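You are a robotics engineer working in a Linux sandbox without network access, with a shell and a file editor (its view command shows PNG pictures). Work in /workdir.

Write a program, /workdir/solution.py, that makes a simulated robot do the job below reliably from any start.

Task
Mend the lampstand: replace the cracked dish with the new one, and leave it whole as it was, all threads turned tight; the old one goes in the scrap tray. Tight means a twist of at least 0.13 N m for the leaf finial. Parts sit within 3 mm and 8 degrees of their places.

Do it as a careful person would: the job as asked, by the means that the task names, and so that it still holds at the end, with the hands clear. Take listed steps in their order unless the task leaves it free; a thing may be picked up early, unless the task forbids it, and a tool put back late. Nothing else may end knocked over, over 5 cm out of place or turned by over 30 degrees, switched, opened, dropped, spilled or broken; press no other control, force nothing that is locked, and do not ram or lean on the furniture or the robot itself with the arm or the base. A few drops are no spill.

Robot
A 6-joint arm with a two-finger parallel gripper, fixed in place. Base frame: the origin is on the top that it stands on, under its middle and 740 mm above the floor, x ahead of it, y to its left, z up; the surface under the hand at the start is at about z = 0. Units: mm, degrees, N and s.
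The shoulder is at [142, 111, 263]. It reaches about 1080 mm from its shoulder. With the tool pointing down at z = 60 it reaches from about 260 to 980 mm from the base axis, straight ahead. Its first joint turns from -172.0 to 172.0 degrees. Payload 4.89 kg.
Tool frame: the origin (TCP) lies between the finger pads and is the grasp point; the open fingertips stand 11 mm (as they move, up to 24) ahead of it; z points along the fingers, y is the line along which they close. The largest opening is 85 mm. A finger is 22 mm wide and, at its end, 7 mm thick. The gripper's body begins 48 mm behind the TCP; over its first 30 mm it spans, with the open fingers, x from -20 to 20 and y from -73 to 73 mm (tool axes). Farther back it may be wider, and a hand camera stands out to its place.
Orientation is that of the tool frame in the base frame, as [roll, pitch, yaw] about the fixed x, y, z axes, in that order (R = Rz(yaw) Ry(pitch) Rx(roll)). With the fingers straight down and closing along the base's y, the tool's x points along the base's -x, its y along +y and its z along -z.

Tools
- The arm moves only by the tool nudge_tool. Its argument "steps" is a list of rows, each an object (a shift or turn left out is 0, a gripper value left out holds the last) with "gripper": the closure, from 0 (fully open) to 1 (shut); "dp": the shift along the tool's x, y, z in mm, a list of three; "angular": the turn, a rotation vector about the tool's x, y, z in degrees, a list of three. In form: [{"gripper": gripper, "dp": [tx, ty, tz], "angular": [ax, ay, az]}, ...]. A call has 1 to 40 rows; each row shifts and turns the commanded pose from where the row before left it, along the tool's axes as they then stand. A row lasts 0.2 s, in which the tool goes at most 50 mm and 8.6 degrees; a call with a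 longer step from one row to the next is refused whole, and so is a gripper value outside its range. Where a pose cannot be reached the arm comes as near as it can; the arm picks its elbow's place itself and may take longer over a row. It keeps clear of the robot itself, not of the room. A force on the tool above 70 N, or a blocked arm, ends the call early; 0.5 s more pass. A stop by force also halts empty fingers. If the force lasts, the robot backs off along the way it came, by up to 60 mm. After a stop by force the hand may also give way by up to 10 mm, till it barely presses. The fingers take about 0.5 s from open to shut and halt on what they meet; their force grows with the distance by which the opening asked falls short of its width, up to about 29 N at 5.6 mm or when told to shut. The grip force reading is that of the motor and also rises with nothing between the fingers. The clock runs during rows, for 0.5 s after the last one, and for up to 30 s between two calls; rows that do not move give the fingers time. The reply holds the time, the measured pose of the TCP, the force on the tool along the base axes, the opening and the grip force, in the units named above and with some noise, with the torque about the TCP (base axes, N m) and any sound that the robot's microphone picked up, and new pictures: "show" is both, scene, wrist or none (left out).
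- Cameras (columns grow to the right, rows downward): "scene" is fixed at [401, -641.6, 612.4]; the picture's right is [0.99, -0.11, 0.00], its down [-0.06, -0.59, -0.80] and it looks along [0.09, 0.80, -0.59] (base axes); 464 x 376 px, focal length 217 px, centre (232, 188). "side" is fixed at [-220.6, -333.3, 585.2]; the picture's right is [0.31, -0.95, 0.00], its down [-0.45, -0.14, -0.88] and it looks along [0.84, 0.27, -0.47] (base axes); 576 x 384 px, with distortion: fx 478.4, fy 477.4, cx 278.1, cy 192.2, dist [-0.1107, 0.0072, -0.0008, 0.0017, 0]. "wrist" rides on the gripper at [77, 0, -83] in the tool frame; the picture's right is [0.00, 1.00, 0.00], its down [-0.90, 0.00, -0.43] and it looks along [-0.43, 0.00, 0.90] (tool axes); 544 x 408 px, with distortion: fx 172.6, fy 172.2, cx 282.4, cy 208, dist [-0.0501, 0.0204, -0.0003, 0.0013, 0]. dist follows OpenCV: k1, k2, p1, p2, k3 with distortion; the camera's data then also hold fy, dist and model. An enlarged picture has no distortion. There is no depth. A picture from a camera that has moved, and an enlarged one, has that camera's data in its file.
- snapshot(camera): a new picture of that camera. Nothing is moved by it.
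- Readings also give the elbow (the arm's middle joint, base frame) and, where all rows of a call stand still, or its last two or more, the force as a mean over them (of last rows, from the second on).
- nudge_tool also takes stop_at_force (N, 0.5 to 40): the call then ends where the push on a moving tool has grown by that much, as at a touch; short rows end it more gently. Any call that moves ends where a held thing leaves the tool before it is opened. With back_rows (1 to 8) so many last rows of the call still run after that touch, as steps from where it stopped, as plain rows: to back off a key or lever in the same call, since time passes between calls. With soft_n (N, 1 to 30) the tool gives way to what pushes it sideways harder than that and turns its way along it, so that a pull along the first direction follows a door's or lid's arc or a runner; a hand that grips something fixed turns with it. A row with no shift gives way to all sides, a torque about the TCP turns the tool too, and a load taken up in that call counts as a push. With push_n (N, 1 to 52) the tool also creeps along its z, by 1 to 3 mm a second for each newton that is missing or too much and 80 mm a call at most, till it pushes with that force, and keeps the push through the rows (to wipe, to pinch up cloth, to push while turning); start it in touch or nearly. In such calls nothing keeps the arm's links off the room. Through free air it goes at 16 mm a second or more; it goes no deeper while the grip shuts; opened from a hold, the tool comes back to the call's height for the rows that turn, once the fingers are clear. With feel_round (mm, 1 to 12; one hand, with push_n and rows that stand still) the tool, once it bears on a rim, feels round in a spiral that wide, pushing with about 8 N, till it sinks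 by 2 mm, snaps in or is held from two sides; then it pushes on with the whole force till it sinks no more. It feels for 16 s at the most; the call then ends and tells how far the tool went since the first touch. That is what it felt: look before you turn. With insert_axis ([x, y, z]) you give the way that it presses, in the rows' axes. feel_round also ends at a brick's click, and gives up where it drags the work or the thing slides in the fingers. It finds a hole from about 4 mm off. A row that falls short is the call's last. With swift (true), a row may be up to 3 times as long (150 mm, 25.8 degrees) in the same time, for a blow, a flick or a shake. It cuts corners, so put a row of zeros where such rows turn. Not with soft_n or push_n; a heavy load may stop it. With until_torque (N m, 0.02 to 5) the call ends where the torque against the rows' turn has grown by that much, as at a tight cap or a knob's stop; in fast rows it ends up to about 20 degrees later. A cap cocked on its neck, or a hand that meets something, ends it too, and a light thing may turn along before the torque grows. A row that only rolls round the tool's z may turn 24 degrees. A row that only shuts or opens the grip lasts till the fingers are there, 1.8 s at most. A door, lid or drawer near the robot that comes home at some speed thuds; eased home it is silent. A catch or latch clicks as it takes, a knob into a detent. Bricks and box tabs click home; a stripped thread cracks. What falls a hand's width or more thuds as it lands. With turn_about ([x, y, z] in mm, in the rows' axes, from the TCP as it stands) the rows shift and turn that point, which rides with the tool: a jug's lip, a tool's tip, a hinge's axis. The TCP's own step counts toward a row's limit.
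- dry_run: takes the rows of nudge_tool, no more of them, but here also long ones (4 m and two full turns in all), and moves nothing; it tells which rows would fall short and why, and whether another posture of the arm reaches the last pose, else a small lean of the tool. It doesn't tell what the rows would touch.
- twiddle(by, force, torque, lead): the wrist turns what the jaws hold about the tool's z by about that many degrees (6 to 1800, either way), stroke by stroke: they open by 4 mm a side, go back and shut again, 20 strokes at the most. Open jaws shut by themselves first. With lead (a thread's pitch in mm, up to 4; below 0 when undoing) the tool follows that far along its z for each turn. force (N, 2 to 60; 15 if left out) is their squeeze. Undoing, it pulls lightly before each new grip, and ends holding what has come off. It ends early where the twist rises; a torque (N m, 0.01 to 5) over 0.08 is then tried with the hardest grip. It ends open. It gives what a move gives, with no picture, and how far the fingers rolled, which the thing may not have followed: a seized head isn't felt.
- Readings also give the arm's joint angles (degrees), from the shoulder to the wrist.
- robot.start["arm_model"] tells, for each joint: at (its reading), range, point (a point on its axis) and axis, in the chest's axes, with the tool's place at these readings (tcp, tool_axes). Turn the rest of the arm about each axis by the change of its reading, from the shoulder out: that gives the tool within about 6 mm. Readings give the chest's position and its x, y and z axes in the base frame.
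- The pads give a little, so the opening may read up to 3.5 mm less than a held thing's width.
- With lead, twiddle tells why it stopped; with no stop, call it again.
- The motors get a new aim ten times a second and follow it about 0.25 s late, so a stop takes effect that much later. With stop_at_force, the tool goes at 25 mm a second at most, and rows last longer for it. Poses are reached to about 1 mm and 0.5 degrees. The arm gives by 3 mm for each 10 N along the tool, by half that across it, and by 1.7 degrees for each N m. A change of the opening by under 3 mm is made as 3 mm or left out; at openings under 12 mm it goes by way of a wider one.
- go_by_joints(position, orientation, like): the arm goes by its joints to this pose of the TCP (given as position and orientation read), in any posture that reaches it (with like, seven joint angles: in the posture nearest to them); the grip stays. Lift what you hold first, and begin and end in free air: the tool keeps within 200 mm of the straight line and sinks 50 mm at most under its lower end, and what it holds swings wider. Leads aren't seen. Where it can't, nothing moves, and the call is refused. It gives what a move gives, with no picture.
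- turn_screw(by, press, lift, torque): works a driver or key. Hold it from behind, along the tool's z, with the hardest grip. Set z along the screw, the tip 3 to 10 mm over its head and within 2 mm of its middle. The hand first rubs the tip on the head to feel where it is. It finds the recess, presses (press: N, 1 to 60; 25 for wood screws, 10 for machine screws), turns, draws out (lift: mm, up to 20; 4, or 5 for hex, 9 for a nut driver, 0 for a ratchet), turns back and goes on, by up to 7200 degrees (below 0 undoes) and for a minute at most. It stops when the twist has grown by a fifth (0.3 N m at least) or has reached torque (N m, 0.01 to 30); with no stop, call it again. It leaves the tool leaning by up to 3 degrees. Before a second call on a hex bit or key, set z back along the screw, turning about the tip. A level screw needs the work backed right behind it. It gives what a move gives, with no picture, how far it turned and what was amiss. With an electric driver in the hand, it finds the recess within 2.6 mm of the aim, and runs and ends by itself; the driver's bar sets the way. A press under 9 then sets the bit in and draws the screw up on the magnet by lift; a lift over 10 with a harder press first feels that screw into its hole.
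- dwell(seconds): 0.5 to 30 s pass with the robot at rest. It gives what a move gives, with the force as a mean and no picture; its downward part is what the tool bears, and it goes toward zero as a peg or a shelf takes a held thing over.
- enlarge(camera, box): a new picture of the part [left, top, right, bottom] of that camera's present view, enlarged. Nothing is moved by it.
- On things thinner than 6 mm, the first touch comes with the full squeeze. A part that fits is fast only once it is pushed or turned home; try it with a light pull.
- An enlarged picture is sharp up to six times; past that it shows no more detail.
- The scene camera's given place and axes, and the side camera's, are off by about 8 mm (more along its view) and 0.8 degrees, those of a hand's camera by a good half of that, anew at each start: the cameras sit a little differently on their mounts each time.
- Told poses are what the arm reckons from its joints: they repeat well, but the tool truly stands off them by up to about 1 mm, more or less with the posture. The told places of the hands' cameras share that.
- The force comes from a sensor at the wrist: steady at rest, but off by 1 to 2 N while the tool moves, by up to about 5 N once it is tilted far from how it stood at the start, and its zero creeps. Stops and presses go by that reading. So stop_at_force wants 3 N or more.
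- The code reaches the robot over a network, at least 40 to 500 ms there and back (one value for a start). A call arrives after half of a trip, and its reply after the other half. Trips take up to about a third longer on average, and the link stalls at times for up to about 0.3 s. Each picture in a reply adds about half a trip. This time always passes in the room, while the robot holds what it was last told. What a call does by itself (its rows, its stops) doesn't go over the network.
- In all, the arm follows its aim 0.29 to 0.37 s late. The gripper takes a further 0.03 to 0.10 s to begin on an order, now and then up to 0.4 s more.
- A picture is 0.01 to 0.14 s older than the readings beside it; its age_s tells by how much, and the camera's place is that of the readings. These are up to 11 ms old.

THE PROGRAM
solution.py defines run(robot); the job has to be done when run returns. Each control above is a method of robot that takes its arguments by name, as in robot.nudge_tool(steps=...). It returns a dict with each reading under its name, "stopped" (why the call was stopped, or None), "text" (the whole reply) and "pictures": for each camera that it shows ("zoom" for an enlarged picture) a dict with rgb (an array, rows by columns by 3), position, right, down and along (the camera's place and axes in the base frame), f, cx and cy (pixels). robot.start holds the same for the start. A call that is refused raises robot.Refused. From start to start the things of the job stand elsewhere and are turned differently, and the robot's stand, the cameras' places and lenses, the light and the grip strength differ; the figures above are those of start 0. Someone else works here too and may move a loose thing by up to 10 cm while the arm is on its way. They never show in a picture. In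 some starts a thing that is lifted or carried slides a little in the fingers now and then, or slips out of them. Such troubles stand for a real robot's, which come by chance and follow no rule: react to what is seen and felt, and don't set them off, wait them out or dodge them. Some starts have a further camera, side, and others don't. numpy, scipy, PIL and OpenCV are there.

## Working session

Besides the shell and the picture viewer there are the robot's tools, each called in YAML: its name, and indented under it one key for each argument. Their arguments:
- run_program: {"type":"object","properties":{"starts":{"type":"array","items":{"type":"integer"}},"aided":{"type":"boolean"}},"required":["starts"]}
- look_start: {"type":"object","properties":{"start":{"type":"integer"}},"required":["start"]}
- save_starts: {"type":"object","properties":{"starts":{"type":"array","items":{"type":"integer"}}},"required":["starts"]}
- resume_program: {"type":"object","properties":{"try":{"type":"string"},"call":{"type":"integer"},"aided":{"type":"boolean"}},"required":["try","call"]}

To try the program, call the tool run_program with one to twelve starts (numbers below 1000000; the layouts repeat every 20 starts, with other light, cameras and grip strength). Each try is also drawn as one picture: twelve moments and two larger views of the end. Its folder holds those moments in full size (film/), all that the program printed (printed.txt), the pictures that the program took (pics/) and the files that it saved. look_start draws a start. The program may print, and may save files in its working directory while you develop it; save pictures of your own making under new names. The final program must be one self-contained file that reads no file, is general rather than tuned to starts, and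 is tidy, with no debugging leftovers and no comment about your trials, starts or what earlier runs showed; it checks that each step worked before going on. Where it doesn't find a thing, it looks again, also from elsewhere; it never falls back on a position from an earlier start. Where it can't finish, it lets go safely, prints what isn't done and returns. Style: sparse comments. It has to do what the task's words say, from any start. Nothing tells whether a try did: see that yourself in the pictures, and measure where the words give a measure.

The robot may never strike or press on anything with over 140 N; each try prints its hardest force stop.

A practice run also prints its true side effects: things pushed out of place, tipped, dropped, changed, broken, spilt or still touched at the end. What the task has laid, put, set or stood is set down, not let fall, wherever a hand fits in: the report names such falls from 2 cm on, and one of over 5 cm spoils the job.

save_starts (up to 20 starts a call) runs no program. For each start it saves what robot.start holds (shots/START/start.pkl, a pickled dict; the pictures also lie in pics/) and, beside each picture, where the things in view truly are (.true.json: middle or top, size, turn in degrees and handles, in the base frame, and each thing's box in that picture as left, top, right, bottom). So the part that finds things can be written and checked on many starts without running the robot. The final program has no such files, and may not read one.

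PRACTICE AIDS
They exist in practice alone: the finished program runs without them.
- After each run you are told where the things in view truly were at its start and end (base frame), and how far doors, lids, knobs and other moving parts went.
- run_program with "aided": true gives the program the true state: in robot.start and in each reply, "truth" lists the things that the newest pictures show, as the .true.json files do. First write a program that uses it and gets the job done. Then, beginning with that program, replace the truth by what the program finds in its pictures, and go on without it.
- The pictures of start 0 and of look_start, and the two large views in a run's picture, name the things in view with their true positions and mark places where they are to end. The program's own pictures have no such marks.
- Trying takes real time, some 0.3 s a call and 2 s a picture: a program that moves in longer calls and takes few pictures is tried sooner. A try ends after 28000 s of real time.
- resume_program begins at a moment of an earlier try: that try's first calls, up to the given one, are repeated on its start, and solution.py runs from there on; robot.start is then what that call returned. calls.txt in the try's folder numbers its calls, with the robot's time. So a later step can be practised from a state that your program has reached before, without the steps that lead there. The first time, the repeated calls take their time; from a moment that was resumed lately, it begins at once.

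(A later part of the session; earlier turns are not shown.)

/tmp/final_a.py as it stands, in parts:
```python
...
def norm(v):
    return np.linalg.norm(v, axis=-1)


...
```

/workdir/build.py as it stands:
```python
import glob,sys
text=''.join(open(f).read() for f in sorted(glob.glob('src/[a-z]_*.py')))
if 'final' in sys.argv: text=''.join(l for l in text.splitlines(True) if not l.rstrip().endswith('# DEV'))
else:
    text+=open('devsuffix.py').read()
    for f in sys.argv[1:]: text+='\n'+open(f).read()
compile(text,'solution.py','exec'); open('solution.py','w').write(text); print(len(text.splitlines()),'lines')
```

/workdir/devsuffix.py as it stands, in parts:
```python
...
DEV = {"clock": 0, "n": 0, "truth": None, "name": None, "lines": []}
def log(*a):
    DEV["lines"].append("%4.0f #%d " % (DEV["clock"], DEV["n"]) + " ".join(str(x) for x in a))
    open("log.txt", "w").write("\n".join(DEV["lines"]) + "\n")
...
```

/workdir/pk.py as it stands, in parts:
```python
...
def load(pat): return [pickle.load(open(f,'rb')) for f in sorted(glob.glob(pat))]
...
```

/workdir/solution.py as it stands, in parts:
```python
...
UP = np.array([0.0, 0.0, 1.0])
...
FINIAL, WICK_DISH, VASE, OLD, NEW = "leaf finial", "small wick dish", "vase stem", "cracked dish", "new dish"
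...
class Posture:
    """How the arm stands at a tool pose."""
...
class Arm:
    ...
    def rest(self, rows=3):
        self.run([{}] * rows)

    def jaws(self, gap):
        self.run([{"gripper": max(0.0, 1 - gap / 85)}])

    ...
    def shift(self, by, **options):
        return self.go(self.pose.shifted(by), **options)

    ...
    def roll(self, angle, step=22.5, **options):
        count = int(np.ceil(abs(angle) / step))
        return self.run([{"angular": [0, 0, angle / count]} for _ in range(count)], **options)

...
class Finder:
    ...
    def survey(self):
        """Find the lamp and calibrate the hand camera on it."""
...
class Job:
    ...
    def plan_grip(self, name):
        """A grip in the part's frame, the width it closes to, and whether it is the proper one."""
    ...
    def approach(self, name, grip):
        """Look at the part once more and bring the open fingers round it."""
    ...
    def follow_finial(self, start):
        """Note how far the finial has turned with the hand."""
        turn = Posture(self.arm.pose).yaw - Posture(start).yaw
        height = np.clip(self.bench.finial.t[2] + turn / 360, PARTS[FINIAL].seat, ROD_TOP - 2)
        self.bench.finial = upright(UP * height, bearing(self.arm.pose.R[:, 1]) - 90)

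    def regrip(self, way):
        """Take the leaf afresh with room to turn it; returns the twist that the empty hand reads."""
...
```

View /workdir/runs/025_start1006/film.png

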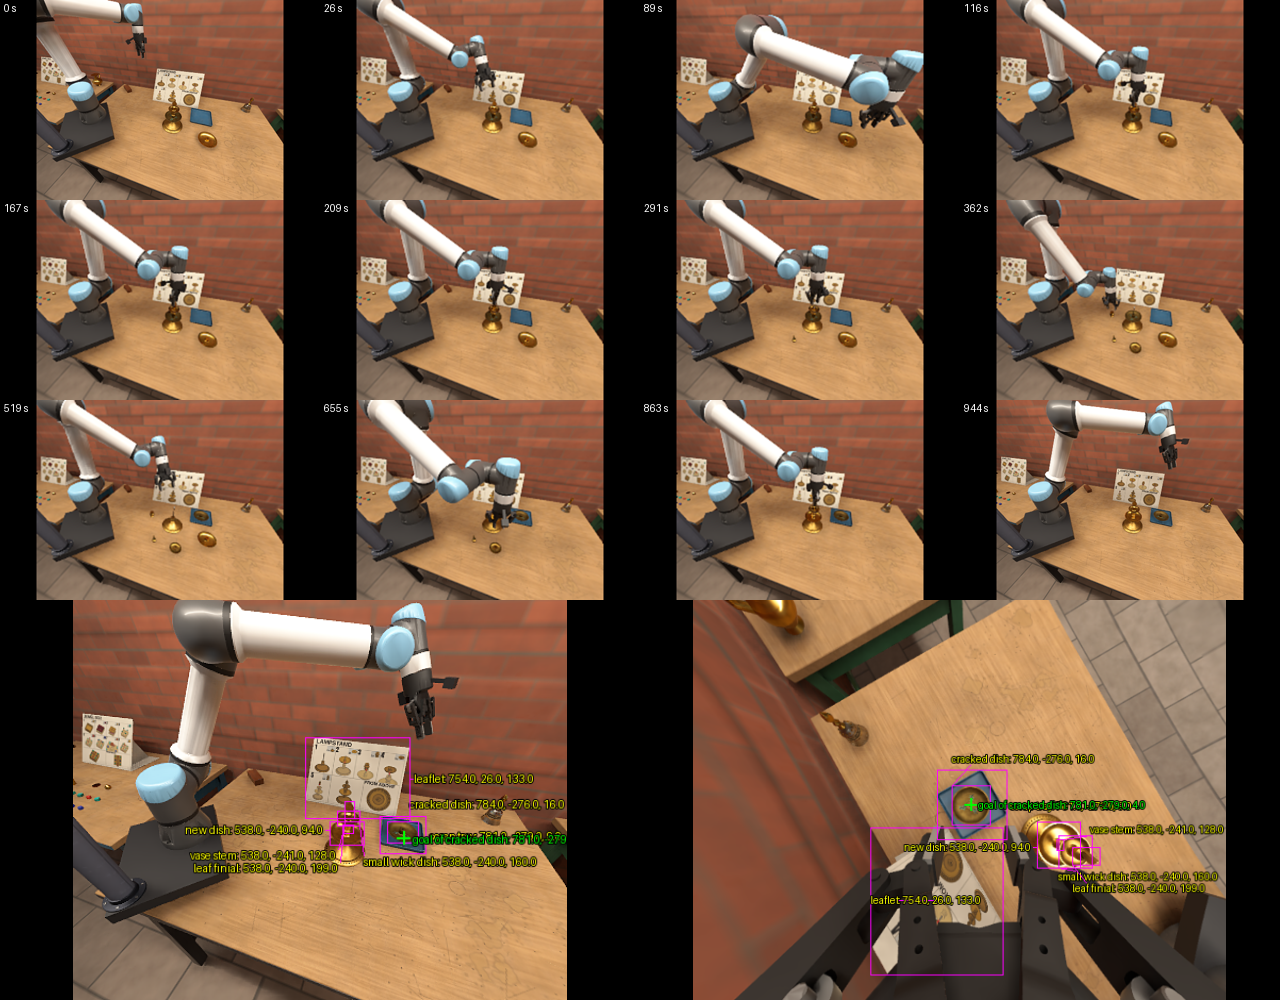

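```bash
cd /workdir && ls runs/025_start1006 && ls runs/025_start1006/film && tail -50 runs/025_start1006/calls.txt | cut -c1-220
```

```text
calls.txt
film
film.png
pics
printed.txt
solution.py
00_0s.png
01_26s.png
02_89s.png
03_116s.png
04_167s.png
05_209s.png
06_291s.png
07_362s.png
08_519s.png
09_655s.png
10_863s.png
11_944s.png
383 839.2 s nudge_tool
384 846.2 s nudge_tool
385 847.7 s nudge_tool
386 850.4 s nudge_tool
387 851.5 s nudge_tool
388 853.1 s nudge_tool
389 863.4 s nudge_tool
390 865.4 s nudge_tool
391 868.0 s nudge_tool
392 869.5 s nudge_tool
393 876.9 s nudge_tool
394 878.5 s nudge_tool
395 881.2 s nudge_tool
396 882.4 s nudge_tool
397 884.0 s nudge_tool
398 885.2 s nudge_tool
399 886.8 s nudge_tool
400 888.0 s nudge_tool
401 889.8 s nudge_tool
402 891.0 s nudge_tool
403 892.7 s nudge_tool
404 894.0 s nudge_tool
405 895.6 s nudge_tool
406 896.9 s nudge_tool
407 898.7 s nudge_tool
408 899.9 s nudge_tool
409 901.5 s nudge_tool
410 902.8 s nudge_tool
411 904.5 s nudge_tool
412 905.9 s nudge_tool
413 907.5 s nudge_tool
414 908.8 s nudge_tool
415 910.4 s nudge_tool
416 911.7 s nudge_tool
417 913.3 s nudge_tool
418 914.5 s nudge_tool
419 916.2 s nudge_tool
420 917.4 s nudge_tool
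421 919.0 s nudge_tool
422 920.4 s nudge_tool
423 922.1 s nudge_tool
424 925.4 s nudge_tool
425 925.9 s enlarge
426 929.8 s nudge_tool
427 930.2 s enlarge
428 935.3 s nudge_tool
429 935.8 s snapshot
430 942.5 s nudge_tool
431 942.9 s snapshot
432 943.6 s enlarge
```

```bash
cd /workdir && ls runs/025_start1006/pics | grep png | tr '\n' ' '; echo; ls v | head -50; ls runs | head -12; ls runs/001*/pics 2>/dev/null | grep png | tr '\n' ' '; cat mont.py
```

```text
000_scene.png 000_side.png 000_wrist.png 003_wrist.png 005_zoom.png 008_wrist.png 009_zoom.png 012_wrist.png 013_zoom.png 016_wrist.png 017_zoom.png 020_wrist.png 021_zoom.png 023_zoom.png 026_wrist.png 028_wrist.png 031_zoom.png 034_zoom.png 036_zoom.png 043_zoom.png 146_zoom.png 156_zoom.png 160_zoom.png 169_zoom.png 179_zoom.png 184_zoom.png 194_zoom.png 204_zoom.png 208_zoom.png 214_wrist.png 218_zoom.png 228_zoom.png 230_wrist.png 233_zoom.png 247_zoom.png 249_zoom.png 252_wrist.png 254_zoom.png 256_zoom.png 258_zoom.png 262_zoom.png 273_zoom.png 276_zoom.png 278_wrist.png 280_zoom.png 282_zoom.png 284_zoom.png 288_zoom.png 301_zoom.png 302_zoom.png 303_zoom.png 313_zoom.png 317_zoom.png 326_zoom.png 327_zoom.png 328_zoom.png 337_zoom.png 342_zoom.png 350_zoom.png 351_zoom.png 352_zoom.png 362_zoom.png 366_zoom.png 375_zoom.png 376_zoom.png 377_zoom.png 475_zoom.png 477_zoom.png 479_wrist.png 481_wrist.png 482_zoom.png 
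a.png
m_scene.png
m_side.png
002_start0
003_start0
004_start0
005_start0
006_start0
007_start0
008_start0
008_start1
008_start2
008_start3
009_start1
009_start2
import sys,numpy as np
from PIL import Image
out,cols=sys.argv[1],int(sys.argv[2]); sc=float(sys.argv[3])
ims=[Image.open(f).convert('RGB') for f in sys.argv[4:]]
ims=[np.array(i.resize((int(i.width*sc),int(i.height*sc)),Image.LANCZOS)) for i in ims]
H=max(i.shape[0] for i in ims);W=max(i.shape[1] for i in ims)
M=np.zeros((H*((len(ims)+cols-1)//cols),W*cols,3),np.uint8)
for k,i in enumerate(ims): M[k//cols*H:k//cols*H+i.shape[0],k%cols*W:k%cols*W+i.shape[1]]=i
Image.fromarray(M).save(out)
```

```bash
cd /workdir && P=runs/025_start1006/pics; python mont.py v/a.png 3 0.8 $P/005_zoom.png $P/009_zoom.png $P/013_zoom.png $P/031_zoom.png $P/475_zoom.png $P/482_zoom.png; python - <<'EOF'
from PIL import Image
import glob
for f in sorted(glob.glob('/workdir/runs/002_start0/pics/*.png')): print(f.split('/')[-1], Image.open(f).size, end='; ')
print(Image.open('/workdir/v/a.png').size)
EOF
```

```text
000_scene.png (464, 376); 000_side.png (576, 384); 000_wrist.png (544, 408); 001_scene.png (464, 376); 002_zoom.png (464, 376); 003_scene.png (464, 376); 004_zoom.png (464, 376); 005_side.png (576, 384); 006_zoom.png (576, 384); 007_scene.png (464, 376); 008_zoom.png (464, 376); 010_wrist.png (544, 408); 011_zoom.png (544, 410); 013_wrist.png (544, 408); 014_zoom.png (544, 410); 016_wrist.png (544, 408); 017_zoom.png (544, 410); 022_wrist.png (544, 408); 023_zoom.png (544, 410); (1305, 656)
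```

View /workdir/v/a.png

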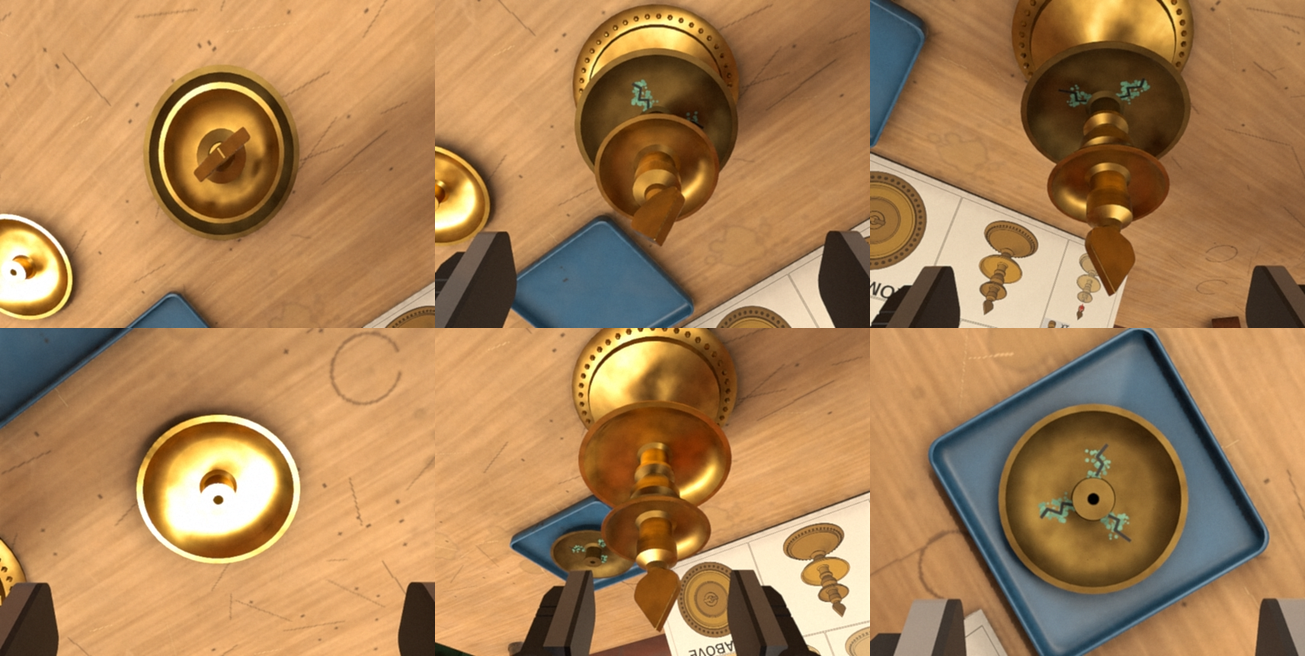

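run_program:
  starts: [2010,2011,2012,2013,2014,2015,2016,2017,2018,2019]

```text
start 2010: the program ran to its end; ended at 671 s after 389 calls; force stops 0; side effects: none; picture: runs/026_start2010/film.png
truly, at the start (base frame, mm): new dish middle [481.0, -386.0, 12.0], turned 145.0 degrees; vase stem middle [431.0, -205.0, 128.0], turned -45.0 degrees; small wick dish middle [431.0, -205.0, 160.0], turned -45.0 degrees; leaf finial middle [431.0, -205.0, 199.0], turned -45.0 degrees; cracked dish middle [431.0, -205.0, 94.0], turned -45.0 degrees; scrap tray top [675.0, -244.0, 4.0], turned -45.0 degrees
truly, at the end (base frame, mm): new dish middle [431.0, -203.0, 94.0], turned 158.0 degrees; vase stem middle [431.0, -204.0, 128.0], turned -9.0 degrees; small wick dish middle [431.0, -204.0, 160.0], turned 180.0 degrees; leaf finial middle [431.0, -204.0, 199.0], turned 136.0 degrees; cracked dish middle [677.0, -242.0, 16.0], turned -82.0 degrees; scrap tray top [675.0, -244.0, 4.0], turned -45.0 degrees; scrap tray middle [675.0, -244.0, 9.0], turned -45.0 degrees
Done: the new dish is on, the finial is tight and the cracked dish is in the tray

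start 2011: the program ran to its end; ended at 701 s after 396 calls; force stops 0; side effects: none; picture: runs/026_start2011/film.png
truly, at the start (base frame, mm): new dish middle [634.0, -542.0, 12.0], turned 140.0 degrees; vase stem middle [502.0, -276.0, 128.0], turned -45.0 degrees; small wick dish middle [502.0, -276.0, 160.0], turned -45.0 degrees; leaf finial middle [502.0, -276.0, 199.0], turned -45.0 degrees; cracked dish middle [502.0, -276.0, 94.0], turned -45.0 degrees; scrap tray top [746.0, -314.0, 4.0], turned -45.0 degrees; lamp foot middle [502.0, -276.0, 90.0], turned -45.0 degrees; leaflet middle [613.0, 6.0, 133.0], turned -39.0 degrees; scrap tray middle [746.0, -314.0, 9.0], turned -45.0 degrees
truly, at the end (base frame, mm): new dish middle [499.0, -275.0, 94.0], turned 140.0 degrees; vase stem middle [499.0, -275.0, 128.0], turned -125.0 degrees; small wick dish middle [499.0, -275.0, 160.0], turned -75.0 degrees; leaf finial middle [500.0, -275.0, 199.0], turned 136.0 degrees; cracked dish middle [744.0, -316.0, 16.0], turned -150.0 degrees; scrap tray top [746.0, -314.0, 4.0], turned -45.0 degrees; scrap tray middle [746.0, -314.0, 9.0], turned -45.0 degrees
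Done: the new dish is on, the finial is tight and the cracked dish is in the tray

start 2012: the program ran to its end; ended at 643 s after 384 calls; force stops 0; side effects: none; picture: runs/026_start2012/film.png
truly, at the start (base frame, mm): new dish middle [828.0, -217.0, 12.0], turned -163.0 degrees; vase stem middle [600.0, -90.0, 128.0], turned 0.0 degrees; small wick dish middle [600.0, -90.0, 160.0], turned 0.0 degrees; leaf finial middle [600.0, -90.0, 199.0], turned 0.0 degrees; cracked dish middle [600.0, -90.0, 94.0], turned 0.0 degrees; scrap tray top [800.0, 55.0, 4.0], turned 0.0 degrees; leaflet middle [430.0, 171.0, 133.0], turned -5.0 degrees
truly, at the end (base frame, mm): new dish middle [599.0, -90.0, 94.0], turned 157.0 degrees; vase stem middle [601.0, -90.0, 128.0], turned 30.0 degrees; small wick dish middle [600.0, -91.0, 160.0], turned -23.0 degrees; leaf finial middle [600.0, -90.0, 199.0], turned -178.0 degrees; cracked dish middle [800.0, 56.0, 16.0], turned -120.0 degrees; scrap tray top [800.0, 55.0, 4.0], turned 0.0 degrees; scrap tray middle [800.0, 55.0, 9.0], turned 0.0 degrees
Done: the new dish is on, the finial is tight and the cracked dish is in the tray

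start 2013: the program ran to its end; ended at 747 s after 410 calls; force stops 0; side effects: none; picture: runs/026_start2013/film.png
truly, at the start (base frame, mm): new dish middle [637.0, -498.0, 12.0], turned 27.0 degrees; vase stem middle [573.0, -276.0, 128.0], turned -45.0 degrees; small wick dish middle [573.0, -276.0, 160.0], turned -45.0 degrees; leaf finial middle [573.0, -276.0, 199.0], turned -45.0 degrees; cracked dish middle [573.0, -276.0, 94.0], turned -45.0 degrees; scrap tray top [817.0, -314.0, 4.0], turned -45.0 degrees; lamp foot middle [573.0, -276.0, 90.0], turned -45.0 degrees
truly, at the end (base frame, mm): new dish middle [572.0, -278.0, 94.0], turned 27.0 degrees; vase stem middle [571.0, -277.0, 128.0], turned -15.0 degrees; small wick dish middle [571.0, -277.0, 160.0], turned -83.0 degrees; leaf finial middle [572.0, -277.0, 199.0], turned 137.0 degrees; cracked dish middle [820.0, -315.0, 16.0], turned 38.0 degrees; scrap tray top [817.0, -314.0, 4.0], turned -45.0 degrees; scrap tray middle [817.0, -314.0, 9.0], turned -45.0 degrees
new dish: it isn't where it should be; looking again
Done: the new dish is on, the finial is tight and the cracked dish is in the tray

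start 2014: the program ran to its end; ended at 698 s after 384 calls; force stops 0; side effects: none; picture: runs/026_start2014/film.png
truly, at the start (base frame, mm): new dish middle [610.0, -420.0, 12.0], turned 46.0 degrees; vase stem middle [573.0, -205.0, 128.0], turned -45.0 degrees; small wick dish middle [573.0, -205.0, 160.0], turned -45.0 degrees; leaf finial middle [573.0, -205.0, 199.0], turned -45.0 degrees; cracked dish middle [573.0, -205.0, 94.0], turned -45.0 degrees; scrap tray top [817.0, -244.0, 4.0], turned -45.0 degrees; lamp foot middle [573.0, -205.0, 90.0], turned -45.0 degrees
truly, at the end (base frame, mm): new dish middle [572.0, -206.0, 94.0], turned 59.0 degrees; vase stem middle [571.0, -206.0, 128.0], turned -16.0 degrees; small wick dish middle [572.0, -206.0, 160.0], turned -76.0 degrees; leaf finial middle [572.0, -205.0, 199.0], turned 136.0 degrees; cracked dish middle [820.0, -245.0, 16.0], turned 53.0 degrees; scrap tray top [817.0, -244.0, 4.0], turned -45.0 degrees; scrap tray middle [817.0, -244.0, 9.0], turned -45.0 degrees
Done: the new dish is on, the finial is tight and the cracked dish is in the tray

start 2015: the program ran to its end; ended at 748 s after 392 calls; force stops 0; side effects: none; picture: runs/026_start2015/film.png
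truly, at the start (base frame, mm): new dish middle [676.0, -541.0, 12.0], turned 77.0 degrees; vase stem middle [538.0, -311.0, 128.0], turned -45.0 degrees; small wick dish middle [538.0, -311.0, 160.0], turned -45.0 degrees; leaf finial middle [538.0, -311.0, 199.0], turned -45.0 degrees; cracked dish middle [538.0, -311.0, 94.0], turned -45.0 degrees; scrap tray top [781.0, -350.0, 4.0], turned -45.0 degrees; lamp foot middle [538.0, -311.0, 90.0], turned -45.0 degrees
truly, at the end (base frame, mm): new dish middle [536.0, -313.0, 94.0], turned 82.0 degrees; vase stem middle [536.0, -313.0, 128.0], turned -17.0 degrees; small wick dish middle [536.0, -313.0, 160.0], turned -75.0 degrees; leaf finial middle [537.0, -312.0, 199.0], turned 136.0 degrees; cracked dish middle [784.0, -350.0, 16.0], turned 105.0 degrees; scrap tray top [781.0, -350.0, 4.0], turned -45.0 degrees; scrap tray middle [781.0, -350.0, 9.0], turned -45.0 degrees
Done: the new dish is on, the finial is tight and the cracked dish is in the tray

start 2016: the program ran to its end; ended at 771 s after 410 calls; force stops 0; side effects: none; picture: runs/026_start2016/film.png
truly, at the start (base frame, mm): new dish middle [795.0, -198.0, 12.0], turned 118.0 degrees; vase stem middle [600.0, -90.0, 128.0], turned 0.0 degrees; small wick dish middle [600.0, -90.0, 160.0], turned 0.0 degrees; leaf finial middle [600.0, -90.0, 199.0], turned 0.0 degrees; cracked dish middle [600.0, -90.0, 94.0], turned 0.0 degrees; scrap tray top [800.0, 55.0, 4.0], turned 0.0 degrees; leaflet middle [482.0, 206.0, 133.0], turned -6.0 degrees
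truly, at the end (base frame, mm): new dish middle [598.0, -90.0, 94.0], turned 117.0 degrees; vase stem middle [598.0, -90.0, 128.0], turned -11.0 degrees; small wick dish middle [598.0, -89.0, 160.0], turned 32.0 degrees; leaf finial middle [598.0, -89.0, 199.0], turned -178.0 degrees; cracked dish middle [799.0, 56.0, 16.0], turned -150.0 degrees; scrap tray top [800.0, 55.0, 4.0], turned 0.0 degrees; scrap tray middle [800.0, 55.0, 9.0], turned 0.0 degrees
small wick dish: it isn't where it should be; looking again
Done: the new dish is on, the finial is tight and the cracked dish is in the tray

start 2017: the program ran to its end; ended at 754 s after 427 calls; force stops 0; side effects: none; picture: runs/026_start2017/film.png
truly, at the start (base frame, mm): new dish middle [782.0, -234.0, 12.0], turned 169.0 degrees; vase stem middle [600.0, -90.0, 128.0], turned 0.0 degrees; small wick dish middle [600.0, -90.0, 160.0], turned 0.0 degrees; leaf finial middle [600.0, -90.0, 199.0], turned 0.0 degrees; cracked dish middle [600.0, -90.0, 94.0], turned 0.0 degrees; scrap tray top [800.0, 55.0, 4.0], turned 0.0 degrees; lamp foot middle [600.0, -90.0, 90.0], turned 0.0 degrees
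truly, at the end (base frame, mm): new dish middle [600.0, -89.0, 94.0], turned 92.0 degrees; vase stem middle [602.0, -89.0, 128.0], turned -31.0 degrees; small wick dish middle [601.0, -89.0, 160.0], turned -32.0 degrees; leaf finial middle [601.0, -89.0, 199.0], turned -180.0 degrees; cracked dish middle [800.0, 54.0, 16.0], turned -23.0 degrees; scrap tray top [800.0, 55.0, 4.0], turned 0.0 degrees; scrap tray middle [800.0, 55.0, 9.0], turned 0.0 degrees
new dish: a part slipped out of the fingers; looking again
Done: the new dish is on, the finial is tight and the cracked dish is in the tray

start 2018: the program ran to its end; ended at 721 s after 418 calls; force stops 0; side effects: none; picture: runs/026_start2018/film.png
truly, at the start (base frame, mm): new dish middle [610.0, -414.0, 12.0], turned -172.0 degrees; vase stem middle [573.0, -205.0, 128.0], turned -45.0 degrees; small wick dish middle [573.0, -205.0, 160.0], turned -45.0 degrees; leaf finial middle [573.0, -205.0, 199.0], turned -45.0 degrees; cracked dish middle [573.0, -205.0, 94.0], turned -45.0 degrees; scrap tray top [817.0, -244.0, 4.0], turned -45.0 degrees
truly, at the end (base frame, mm): new dish middle [572.0, -204.0, 94.0], turned -173.0 degrees; vase stem middle [571.0, -204.0, 128.0], turned -51.0 degrees; small wick dish middle [571.0, -204.0, 160.0], turned -10.0 degrees; leaf finial middle [572.0, -204.0, 199.0], turned -43.0 degrees; cracked dish middle [818.0, -243.0, 16.0], turned 53.0 degrees; scrap tray top [817.0, -244.0, 4.0], turned -45.0 degrees; scrap tray middle [817.0, -244.0, 9.0], turned -45.0 degrees
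vase stem: a part slipped out of the fingers; looking again
small wick dish: a part slipped out of the fingers; looking again
Done: the new dish is on, the finial is tight and the cracked dish is in the tray

start 2019: the program ran to its end; ended at 694 s after 368 calls; force stops 0; side effects: none; picture: runs/026_start2019/film.png
truly, at the start (base frame, mm): new dish middle [696.0, -439.0, 12.0], turned -120.0 degrees; vase stem middle [573.0, -205.0, 128.0], turned -45.0 degrees; small wick dish middle [573.0, -205.0, 160.0], turned -45.0 degrees; leaf finial middle [573.0, -205.0, 199.0], turned -45.0 degrees; cracked dish middle [573.0, -205.0, 94.0], turned -45.0 degrees; scrap tray top [817.0, -244.0, 4.0], turned -45.0 degrees; leaflet middle [685.0, 78.0, 133.0], turned -46.0 degrees; lamp foot middle [573.0, -205.0, 90.0], turned -45.0 degrees
truly, at the end (base frame, mm): new dish middle [572.0, -206.0, 94.0], turned -127.0 degrees; vase stem middle [572.0, -205.0, 128.0], turned -72.0 degrees; small wick dish middle [572.0, -206.0, 160.0], turned -17.0 degrees; leaf finial middle [572.0, -205.0, 199.0], turned 136.0 degrees; cracked dish middle [820.0, -243.0, 16.0], turned 76.0 degrees; scrap tray top [817.0, -244.0, 4.0], turned -45.0 degrees; scrap tray middle [817.0, -244.0, 9.0], turned -45.0 degrees
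Done: the new dish is on, the finial is tight and the cracked dish is in the tray
```

```bash
cd /workdir && cat > drift.py <<'EOF'
import sys,glob,pickle,numpy as np
np.set_printoptions(precision=1,suppress=True)
for d in sorted(glob.glob(f'runs/{sys.argv[1]}_start*'),key=lambda x:int(x.split('start')[1])):
    out=[];p0=None;last=None;l0=None
    for f in sorted(glob.glob(d+'/d*.pkl')):
        r=pickle.load(open(f,'rb'))
        t=[t for t in r['truth'] or [] if t['name']=='lamp foot']
        if not t: continue
        c=np.array(t[0].get('centre',t[0].get('top')),float)[:2]
        if p0 is None: p0=last=c
        if np.linalg.norm(c-last)>0.25: out.append('%s/%s/%s%s'%(f.split('/')[-1][1:4],(r['name'] or '')[:4],len(r['stack']),c-p0))
        last=c
    print(d.split('_')[1],' '.join(out))
EOF
python drift.py 013; python - <<'EOF'
import pickle,glob
r=pickle.load(open(sorted(glob.glob('/workdir/runs/013_start*/d01*.pkl'))[0],'rb')); print(r['truth'])
EOF
```

```text
start0 015/leaf/3[ 0. -1.] 037/vase/2[0. 0.] 047/leaf/4[ 2. -1.]
start4 015/leaf/3[0. 1.] 054/leaf/4[-1.  3.]
start5 024/crac/0[1. 0.] 048/leaf/4[1. 1.]
start6 015/leaf/3[1. 0.]
start7 015/leaf/3[-1.  0.] 033/new /1[-1. -1.]
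start8 015/leaf/3[ 0. -1.]
start9 039/new /1[ 1. -1.]
start10 015/leaf/3[1. 0.]
start11 015/leaf/3[0. 2.] 037/vase/2[-1.  1.] 047/leaf/4[-3.  2.]
start12 048/leaf/4[1. 0.]
[{'name': 'new dish', 'centre': [833.0, -119.0, 12.0], 'size': [116.0, 116.0, 24.0], 'yaw': -90.0, 'tilt': 0, 'foot_top_z': [0.0, 24.0]}, {'name': 'vase stem', 'centre': [600.0, -90.0, 128.0], 'size': [36.0, 34.0, 44.0], 'yaw': 0.0, 'tilt': 0, 'foot_top_z': [106.0, 150.0]}, {'name': 'small wick dish', 'centre': [600.0, -90.0, 160.0], 'size': [72.0, 72.0, 20.0], 'yaw': 0.0, 'tilt': 0, 'foot_top_z': [150.0, 170.0]}, {'name': 'leaf finial', 'centre': [600.0, -90.0, 199.0], 'size': [30.0, 26.0, 58.0], 'yaw': 0.0, 'tilt': 0, 'foot_top_z': [170.0, 228.0]}, {'name': 'cracked dish', 'centre': [600.0, -90.0, 94.0], 'size': [116.0, 116.0, 24.0], 'yaw': 0.0, 'tilt': 0, 'foot_top_z': [82.0, 106.0]}, {'name': 'scrap tray', 'top': [800.0, 55.0, 4.0], 'size': [152.0, 152.0], 'yaw': 0.0}, {'name': 'lamp foot', 'centre': [600.0, -90.0, 90.0], 'size': [150.0, 143.0, 179.0], 'yaw': 0.0, 'tilt': 0, 'foot_top_z': [0.0, 179.0]}]
```

```bash
cd /workdir && for s in 11 4; do echo "== $s"; grep -E "close|pull|stroke|creep|try leaf|rod|lamp " runs/013_start$s/log.txt | cut -c1-110 | awk '/creep/{printf "%s/%s ",$4,$5; next}{print}' ; done
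```

```text
== 11
  28 #9 on_rod leaf finial 0.61 [ -0.1  -0.2 169.8] 134.9 T:[-0.5  0.6 -0.9] tilt 0 yaw -45.0
  54 #14 lamp 4 0.76 [-0.1  0.2  0. ] T:[-0.5  1. ]
  61 #14 close leaf finial 6.0 [-0.8 -1.   1. ]
  69 #14 pull 0.0 [ 3.1 -4.3 -8.3] 170.2
  76 #14 close leaf finial 6.0 [2.6 1.6 0.3]
  81 #14 pull 0.3 [ 4.5 -4.8 -5.5] 170.7
  91 #14 close leaf finial 6.0 [2.7 1.4 0.4]
  95 #14 pull 0.0 [ 3.3 -4.2 -7.8] 171.2
 102 #14 close leaf finial 6.0 [2.5 1.  1. ]
 106 #14 pull 0.0 [ 3.5 -3.9 -7.5] 171.7
 115 #14 close leaf finial 6.0 [1.2 1.  0.3]
 119 #14 pull 0.0 [ 3.6 -4.3 -7.8] 172.2
 127 #14 close leaf finial 6.0 [0.2 0.5 0.2]
 132 #14 pull 0.2 [ 3.4 -5.2 -8.3] 172.7
 139 #14 close leaf finial 6.0 [2.6 1.  0.5]
 143 #14 pull 0.0 [ 5.9  0.4 -7.8] 173.2
 150 #14 close leaf finial 6.0 [ 0.  -0.3  0.7]
 154 #14 pull 0.0 [-0.9  2.8 -7.7] 173.7
 162 #14 close leaf finial 6.0 [0.4 1.4 0.5]
 166 #14 pull 0.0 [-0.7  2.6 -7.5] 174.2
 173 #14 close leaf finial 6.0 [1.3 1.  0.9]
 177 #14 pull 0.0 [ 3.6  3.4 -4.4] 174.7
 184 #14 close leaf finial 6.0 [-0.1 -0.1  1. ]
 189 #14 pull 0.0 [-0.6  2.7 -7.7] 175.2
 196 #14 close leaf finial 6.0 [0.6 0.5 0.9]
 200 #14 pull 0.0 [-0.4  2.8 -7.4] 175.7
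 207 #14 close leaf finial 6.0 [0.2 1.  0.1]
 211 #14 pull 3.2 [ 0.9 -0.1 -1.3] 176.2
 234 #17 lamp 3 0.74 [-0.5  0.2  0. ] T:[-1.  -0.8]
 241 #17 close small wick dish 23.1 [0.  0.4 0.3]
 266 #20 lamp 2 0.72 [-0.   0.1  0. ] T:[-1.  -0.7]
 275 #20 close vase stem 34.8 [1.1 0.6 0.4]
 302 #23 lamp 1 0.78 [ 0.  -0.1  0. ] T:[-1.  -0.7]
 312 #23 close cracked dish 23.1 [0.2 1.  0.3]
 352 #28 close new dish 22.4 [1.  0.9 1.6]
 359 #29 lamp 0 0.6 [0.3 0.5 0. ] T:[-0.8 -0.2]
 359 #30 rod 0.55 [ 0.7  0.8 -0. ]
 388 #32 lamp 1 0.76 [0.2 0.2 0. ] T:[-0.6  0. ]
 403 #33 close vase stem 34.8 [0.3 0.2 0.3]
 410 #34 lamp 1 0.76 [-0.8  0.7  0. ] T:[-1.4  0.8]
 410 #35 rod 0.56 [-0.  -0.7 -0. ]
 429 #37 lamp 2 0.69 [ 0.4 -0.4  0. ] T:[-0.   1.3]
 441 #38 close small wick dish 22.8 [-0.2  0.7  0.3]
 447 #39 lamp 2 0.74 [-0.3  0.4  0. ] T:[-0.3  1.7]
 447 #40 rod 0.61 [-0.2 -0.7 -0. ]
 466 #42 lamp 3 0.63 [-0.3 -1.4  0. ] T:[-0.6  0.3]
 479 #43 close leaf finial 6.0 [-0.2  0.1  0.3]
 485 #44 lamp 3 0.84 [-0.6 -0.1  0. ] T:[-1.2  0.2]
 485 #45 rod 0.82 [ 0.3  0.3 -0. ]
 494 #46 try leaf finial [0. 0.] [ 0.8  0.6 -2.9] [0.9 0.2 0.4]
 504 #46 pull 0.0 [  2.1  -3.4 -10.9] 176.2
 513 #46 close leaf finial 6.0 [-1.3 -3.9  0. ]
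 517 #46 stroke True 175.0 159 [-8.1  1.3  0.5] 0.02
 524 #46 close leaf finial 6.0 [-0.7 -2.  -0.4]
 529 #46 stroke True 174.5 159 [-7.3  0.9  0.4] 0.03
 535 #46 close leaf finial 6.0 [-0.8 -1.1 -0.2]
 541 #46 stroke True 174.0 158 [-6.7  1.5 -0.3] 0.03
 548 #46 close leaf finial 6.0 [ 0.  -2.   0.7]
 553 #46 stroke True 173.5 158 [-5.5  2.7  0.4] 0.04
 560 #46 close leaf finial 6.0 [-1.9  1.   0. ]
 564 #46 stroke True 173.0 158 [-5.3  2.5  0.2] 0.03
 570 #46 close leaf finial 6.0 [ 0.2 -0.1  0.2]
 574 #46 stroke True 172.5 158 [-6.3  2.1  0.1] 0.02
 580 #46 close leaf finial 6.0 [-0.2 -1.  -0.2]
 584 #46 stroke True 172.0 158 [-5.4  2.   0. ] 0.02
 590 #46 close leaf finial 6.0 [-0.4 -1.5 -0.4]
 595 #46 stroke True 171.5 158 [-5.4  2.4  1. ] 0.04
 601 #46 close leaf finial 6.0 [-0.2  0.6  0.2]
 608 #46 stroke True 171.0 158 [-4.3  1.1 -0.4] 0.03
 615 #46 close leaf finial 6.0 [0.4 0.3 0.2]
 624 #46 stroke True 170.5 158 [-4.5  2.3  0.9] 0.02
 630 #46 close leaf finial 6.0 [-0.4 -0.3 -0.1]
 637 #46 stroke False 170.0 158 [ 0.3  0.1 -0.4] 0.01
 644 #46 close leaf finial 6.0 [ 0.2 -0.7  0.1]
21.4/0.07 19.5/0.09 17.7/0.11 15.7/0.13 13.7/0.15 11.8/0.15 9.5/0.17 7.8/0.19 5.4/0.2 3.8/0.24 1.6/0.24 -0.3/0.29  686 #48 find_lamp 0.66 [ 498.2 -274.1   -0.7] T:[-0.8 -0.1]
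 686 #48 on_rod new dish 0.8 [-0.1  0.5 82. ] 0.0 T:[-0.9  0.4 -0.7] tilt 0 yaw 139.0
 686 #48 on_rod vase stem 0.62 [ -0.8  -0.5 105.9] 0.0 T:[-0.6  0.4 -0.8] tilt 0 yaw -42.0
 686 #48 on_rod small wick dish 0.7 [  0.2  -0.4 150. ] 0.0 T:[-0.7  0.5 -0.7] tilt 0 yaw -55.0
 686 #48 on_rod leaf finial 0.6 [  0.1  -0.2 169.5] 135.0 T:[-0.7 -0.3 -1.2] tilt 0 yaw 135.0
== 4
  24 #9 on_rod leaf finial 0.6 [  0.1  -0.1 169.8] 133.8 T:[ 0.1  0.4 -0.6] tilt 0 yaw -45.0
  45 #14 lamp 4 0.76 [0.1 0.3 0. ] T:[0.1 0.9]
  53 #14 close leaf finial 6.0 [-1.2 -0.9  0.8]
  61 #14 pull 0.3 [ 3.9 -4.5 -8.4] 170.3
  71 #14 close leaf finial 6.0 [1.8 2.  1.1]
  75 #14 pull -0.1 [ 5.9 -1.7 -7.7] 170.8
  82 #14 close leaf finial 6.0 [-1.5 -0.5  1.5]
  86 #14 pull 0.0 [-2.2  4.5 -5.5] 171.3
  92 #14 close leaf finial 6.0 [-1.2 -0.4  0.8]
  96 #14 pull 0.0 [-3.6  0.5 -5.6] 171.8
 102 #14 close leaf finial 6.0 [-1.4 -0.7  1.4]
 106 #14 pull 0.0 [-0.8  2.4 -6.8] 172.3
 112 #14 close leaf finial 6.0 [-1.9 -1.1  1.1]
 116 #14 pull 0.1 [-4.2  2.1 -4.6] 172.8
 123 #14 close leaf finial 6.0 [-0.4  0.6  1.4]
 127 #14 pull 0.0 [-5.5  3.1 -2.1] 173.3
 133 #14 close leaf finial 6.0 [0.8 0.1 0.9]
 137 #14 pull 0.0 [-0.2  1.6 -6. ] 173.8
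 144 #14 close leaf finial 6.0 [-0.7 -0.4  1.5]
 148 #14 pull 0.0 [-2.8 -0.1 -5.2] 174.3
 159 #14 close leaf finial 6.0 [1.  1.6 0.5]
 163 #14 pull 0.0 [ 0.   2.1 -6. ] 174.8
 174 #14 close leaf finial 6.0 [1.  1.1 1.7]
 178 #14 pull 0.0 [-0.9  4.3 -4.6] 175.3
 185 #14 close leaf finial 6.0 [-1.4 -1.3  1.2]
 189 #14 pull 0.0 [-1.4  4.1 -5.6] 175.8
 196 #14 close leaf finial 6.0 [-1.2 -0.5  1.9]
 199 #14 pull 2.8 [ 0.3 -0.1 -0.9] 176.3
 220 #17 lamp 3 0.77 [-0.8  0.9  0. ] T:[-0.7  0.8]
 225 #17 close small wick dish 22.4 [1.2 0.1 2. ]
 247 #20 lamp 2 0.72 [-0.1  0.1  0. ] T:[-0.8  0.8]
 256 #20 close vase stem 35.6 [-0.5  0.   1.4]
 280 #23 lamp 1 0.78 [-0.2  0.   0. ] T:[-1.   0.9]
 288 #23 close cracked dish 22.0 [0.3 0.1 2.2]
 331 #29 close new dish 24.0 [ 0.3 -0.4  0.1]
 337 #30 lamp 0 0.7 [-0.2 -0.4  0. ] T:[-1.2  0.5]
 337 #31 rod 0.71 [ 0.3 -0.2  0. ]
 356 #33 lamp 1 0.79 [0.3 1.7 0. ] T:[-0.9  2.2]
 373 #36 find_lamp 0.68 [ 536.3 -166.4   -0.4] T:[-0.7  1.6]
 373 #36 on_rod vase stem -0.03 [ -0.2   0.2 107. ] 0.0 T:[115.1 184.8 106.6] tilt 0 yaw -59.0
 392 #40 close vase stem 35.6 [-0.2 -0.6  2. ]
 398 #41 lamp 1 0.81 [0.3 0.9 0. ] T:[-0.4  2.4]
 398 #42 rod 0.78 [ 0.  -0.8  0. ]
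 414 #44 lamp 2 0.7 [-0.3 -0.6  0. ] T:[-0.7  1.9]
 428 #45 close small wick dish 23.6 [-0.4  0.   2.1]
 434 #46 lamp 2 0.8 [ 0.3 -0.2  0. ] T:[-0.4  1.7]
 434 #47 rod 0.88 [-0.3 -0.8  0. ]
 449 #49 lamp 3 0.72 [-0. -0.  0.] T:[-0.4  1.6]
 459 #50 close leaf finial 6.0 [-0.5  0.5  0.9]
 467 #51 lamp 3 0.84 [-0.2  0.5  0. ] T:[-0.7  2.2]
 467 #52 rod 0.87 [-0.2 -0.7  0. ]
 476 #53 try leaf finial [0. 0.] [ 0.8 -0.1 -2.6] [0.  0.9 1.2]
 485 #53 pull 0.3 [-1.3 -2.8 -8.4] 176.3
 491 #53 close leaf finial 6.0 [-0.9 -0.7  0.9]
 495 #53 stroke True 175.0 159 [-7.9  0.9  1.6] 0.03
 501 #53 close leaf finial 6.0 [-1.4 -2.6  1.8]
 506 #53 stroke True 174.5 160 [-5.7  0.4  1.5] 0.03
 512 #53 close leaf finial 6.0 [-0.2 -0.4  1.3]
 516 #53 stroke True 174.0 160 [-4.7  0.5  1.2] 0.03
 523 #53 close leaf finial 6.0 [ 0.1 -1.3  1.6]
 527 #53 stroke True 173.5 160 [-7.5 -1.   2.4] 0.03
 532 #53 close leaf finial 6.0 [-0.8 -2.4  1. ]
 537 #53 stroke True 173.0 159 [-5.2  0.6  1.6] 0.04
 542 #53 close leaf finial 6.0 [-0.2 -1.4  0.8]
 546 #53 stroke True 172.5 159 [-5.3  1.   1.3] 0.03
 553 #53 close leaf finial 6.0 [-0.6 -0.7  1.2]
 557 #53 stroke True 172.0 160 [-5.  -0.1  0.6] 0.03
 566 #53 close leaf finial 6.0 [-0.9 -1.2  1.3]
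 570 #53 stroke True 171.5 160 [-4.5  0.3  3. ] 0.03
 576 #53 close leaf finial 6.0 [-0.9 -1.   1.6]
 580 #53 stroke True 171.0 160 [-5.2  0.6  2. ] 0.03
 585 #53 close leaf finial 6.0 [-0.9 -1.9  2.2]
 592 #53 stroke True 170.5 160 [-4.8  0.8  2.6] 0.03
 599 #53 close leaf finial 6.0 [-0.6 -1.   2. ]
 606 #53 stroke True 170.0 160 [-2.9  2.2  2.4] 0.08
 612 #53 close leaf finial 6.0 [-1.1 -1.4  2.2]
 613 #53 stroke False 170.0 -25 [-1.1 -0.1  1.4] -0.1
 615 #53 close leaf finial 6.0 [-0.8  0.2  2. ]
19.5/0.12 17.6/0.12 15.5/0.13 13.6/0.15 11.7/0.17 9.4/0.18 7.8/0.18 5.7/0.2 3.6/0.21 1.8/0.23 -0.3/0.26  649 #55 find_lamp 0.65 [ 535.4 -164.4   -0.4] T:[-0.6  1.6]
 649 #55 on_rod new dish 0.78 [ 0.1  0.3 81.5] 0.0 T:[-0.4  0.9 -0.9] tilt 0 yaw 166.0
 649 #55 on_rod vase stem 0.61 [ -0.4  -1.3 105.5] 0.0 T:[-0.   0.3 -0.9] tilt 0 yaw -31.0
 649 #55 on_rod small wick dish 0.7 [  0.7  -0.2 149.7] 0.0 T:[ 0.2  0.4 -0.8] tilt 0 yaw -73.0
 649 #55 on_rod leaf finial 0.57 [  0.   -0.8 169.4] 132.4 T:[-0.6  0.9 -1.1] tilt 0 yaw -46.0
```

```bash
cd /workdir && cp solution.py final_run026.py && rm -rf src_bak2 && cp -r src src_bak2 && cat > exp2.py <<'EOF'
def run(robot):
    job = Job(robot); arm, bench = job.arm, job.bench
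    job.finder.survey(); job.leaf_yaw = bench.finial.yaw; DEV["name"] = FINIAL
    arm.jaws(46); job.approach(FINIAL, job.plan_grip(FINIAL)[0])
    def stroke(way, tag, step, **o):
        job.regrip(way); arm.rest(); start, f0 = arm.pose, arm.force; t0 = DEV["clock"]
        ok = arm.roll(job.stroke(way), step=step, **o); f1 = arm.force; st = arm.stopped; t1 = DEV["clock"]; arm.rest()
        job.follow_finial(start)
        log(tag, way, "turn %.0f" % (Posture(arm.pose).yaw - Posture(start).yaw), "t %.1f" % (t1 - t0), "off", np.round(10 * (start.t - bench.lamp.t)[:2]), "f0", f0, "f1", arm.force, "moved", np.round(10 * (arm.pose.t - start.t)), "lean %.1f" % (180 - arm.pose.lean), "tw", arm.twist, st[:40])
    for _ in range(3): stroke(-1, "base", 22.5)
    for _ in range(3): stroke(-1, "soft2", 22.5, soft_n=2)
    for _ in range(2): stroke(-1, "soft1", 8, soft_n=1)
    for _ in range(2): stroke(1, "base", 12, until_torque=0.08)
    for _ in range(2): stroke(1, "soft2", 12, until_torque=0.08, soft_n=2)
    for _ in range(2): stroke(1, "soft1", 8, until_torque=0.08, soft_n=1)
    arm.jaws(46); arm.shift(UP * 80)
EOF
python build.py exp2.py
```

```text
1593 lines
```

run_program:
  starts: [11,4]
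  aided: true

```text
start 11: the program ran to its end; ended at 227 s after 110 calls; force stops 0; side effects: none; picture: runs/027_start11/film.png
truly, at the start (base frame, mm): new dish middle [634.0, -542.0, 12.0], turned 140.0 degrees; vase stem middle [502.0, -276.0, 128.0], turned -45.0 degrees; small wick dish middle [502.0, -276.0, 160.0], turned -45.0 degrees; leaf finial middle [502.0, -276.0, 199.0], turned -45.0 degrees; cracked dish middle [502.0, -276.0, 94.0], turned -45.0 degrees; scrap tray top [746.0, -314.0, 4.0], turned -45.0 degrees; leaflet middle [613.0, 6.0, 133.0], turned -39.0 degrees; timber offcut middle [339.0, 382.0, 18.0], turned 95.0 degrees
truly, at the end (base frame, mm): new dish middle [634.0, -542.0, 12.0], turned 140.0 degrees; vase stem middle [502.0, -275.0, 128.0], turned -45.0 degrees; small wick dish middle [502.0, -275.0, 160.0], turned -45.0 degrees; leaf finial middle [502.0, -275.0, 200.0], turned -61.0 degrees; cracked dish middle [502.0, -275.0, 94.0], turned -45.0 degrees; scrap tray top [746.0, -314.0, 4.0], turned -45.0 degrees; lamp foot middle [502.0, -275.0, 90.0], turned -45.0 degrees; leaflet middle [613.0, 6.0, 133.0], turned -39.0 degrees; scrap tray middle [746.0, -314.0, 9.0], turned -45.0 degrees

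start 4: the program ran to its end; ended at 222 s after 120 calls; force stops 0; side effects: none; picture: runs/027_start4/film.png
truly, at the start (base frame, mm): new dish middle [617.0, -383.0, 12.0], turned 107.0 degrees; vase stem middle [537.0, -169.0, 128.0], turned -45.0 degrees; small wick dish middle [537.0, -169.0, 160.0], turned -45.0 degrees; leaf finial middle [537.0, -169.0, 199.0], turned -45.0 degrees; cracked dish middle [537.0, -169.0, 94.0], turned -45.0 degrees; scrap tray top [781.0, -208.0, 4.0], turned -45.0 degrees; lamp foot middle [537.0, -169.0, 90.0], turned -45.0 degrees
truly, at the end (base frame, mm): new dish middle [617.0, -383.0, 12.0], turned 107.0 degrees; vase stem middle [537.0, -169.0, 128.0], turned -45.0 degrees; small wick dish middle [537.0, -169.0, 160.0], turned -45.0 degrees; leaf finial middle [537.0, -169.0, 200.0], turned -49.0 degrees; cracked dish middle [537.0, -169.0, 94.0], turned -45.0 degrees; scrap tray top [781.0, -208.0, 4.0], turned -45.0 degrees; lamp foot middle [537.0, -169.0, 90.0], turned -45.0 degrees; leaflet middle [575.0, 120.0, 133.0], turned -50.0 degrees; scrap tray middle [781.0, -208.0, 9.0], turned -45.0 degrees
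```

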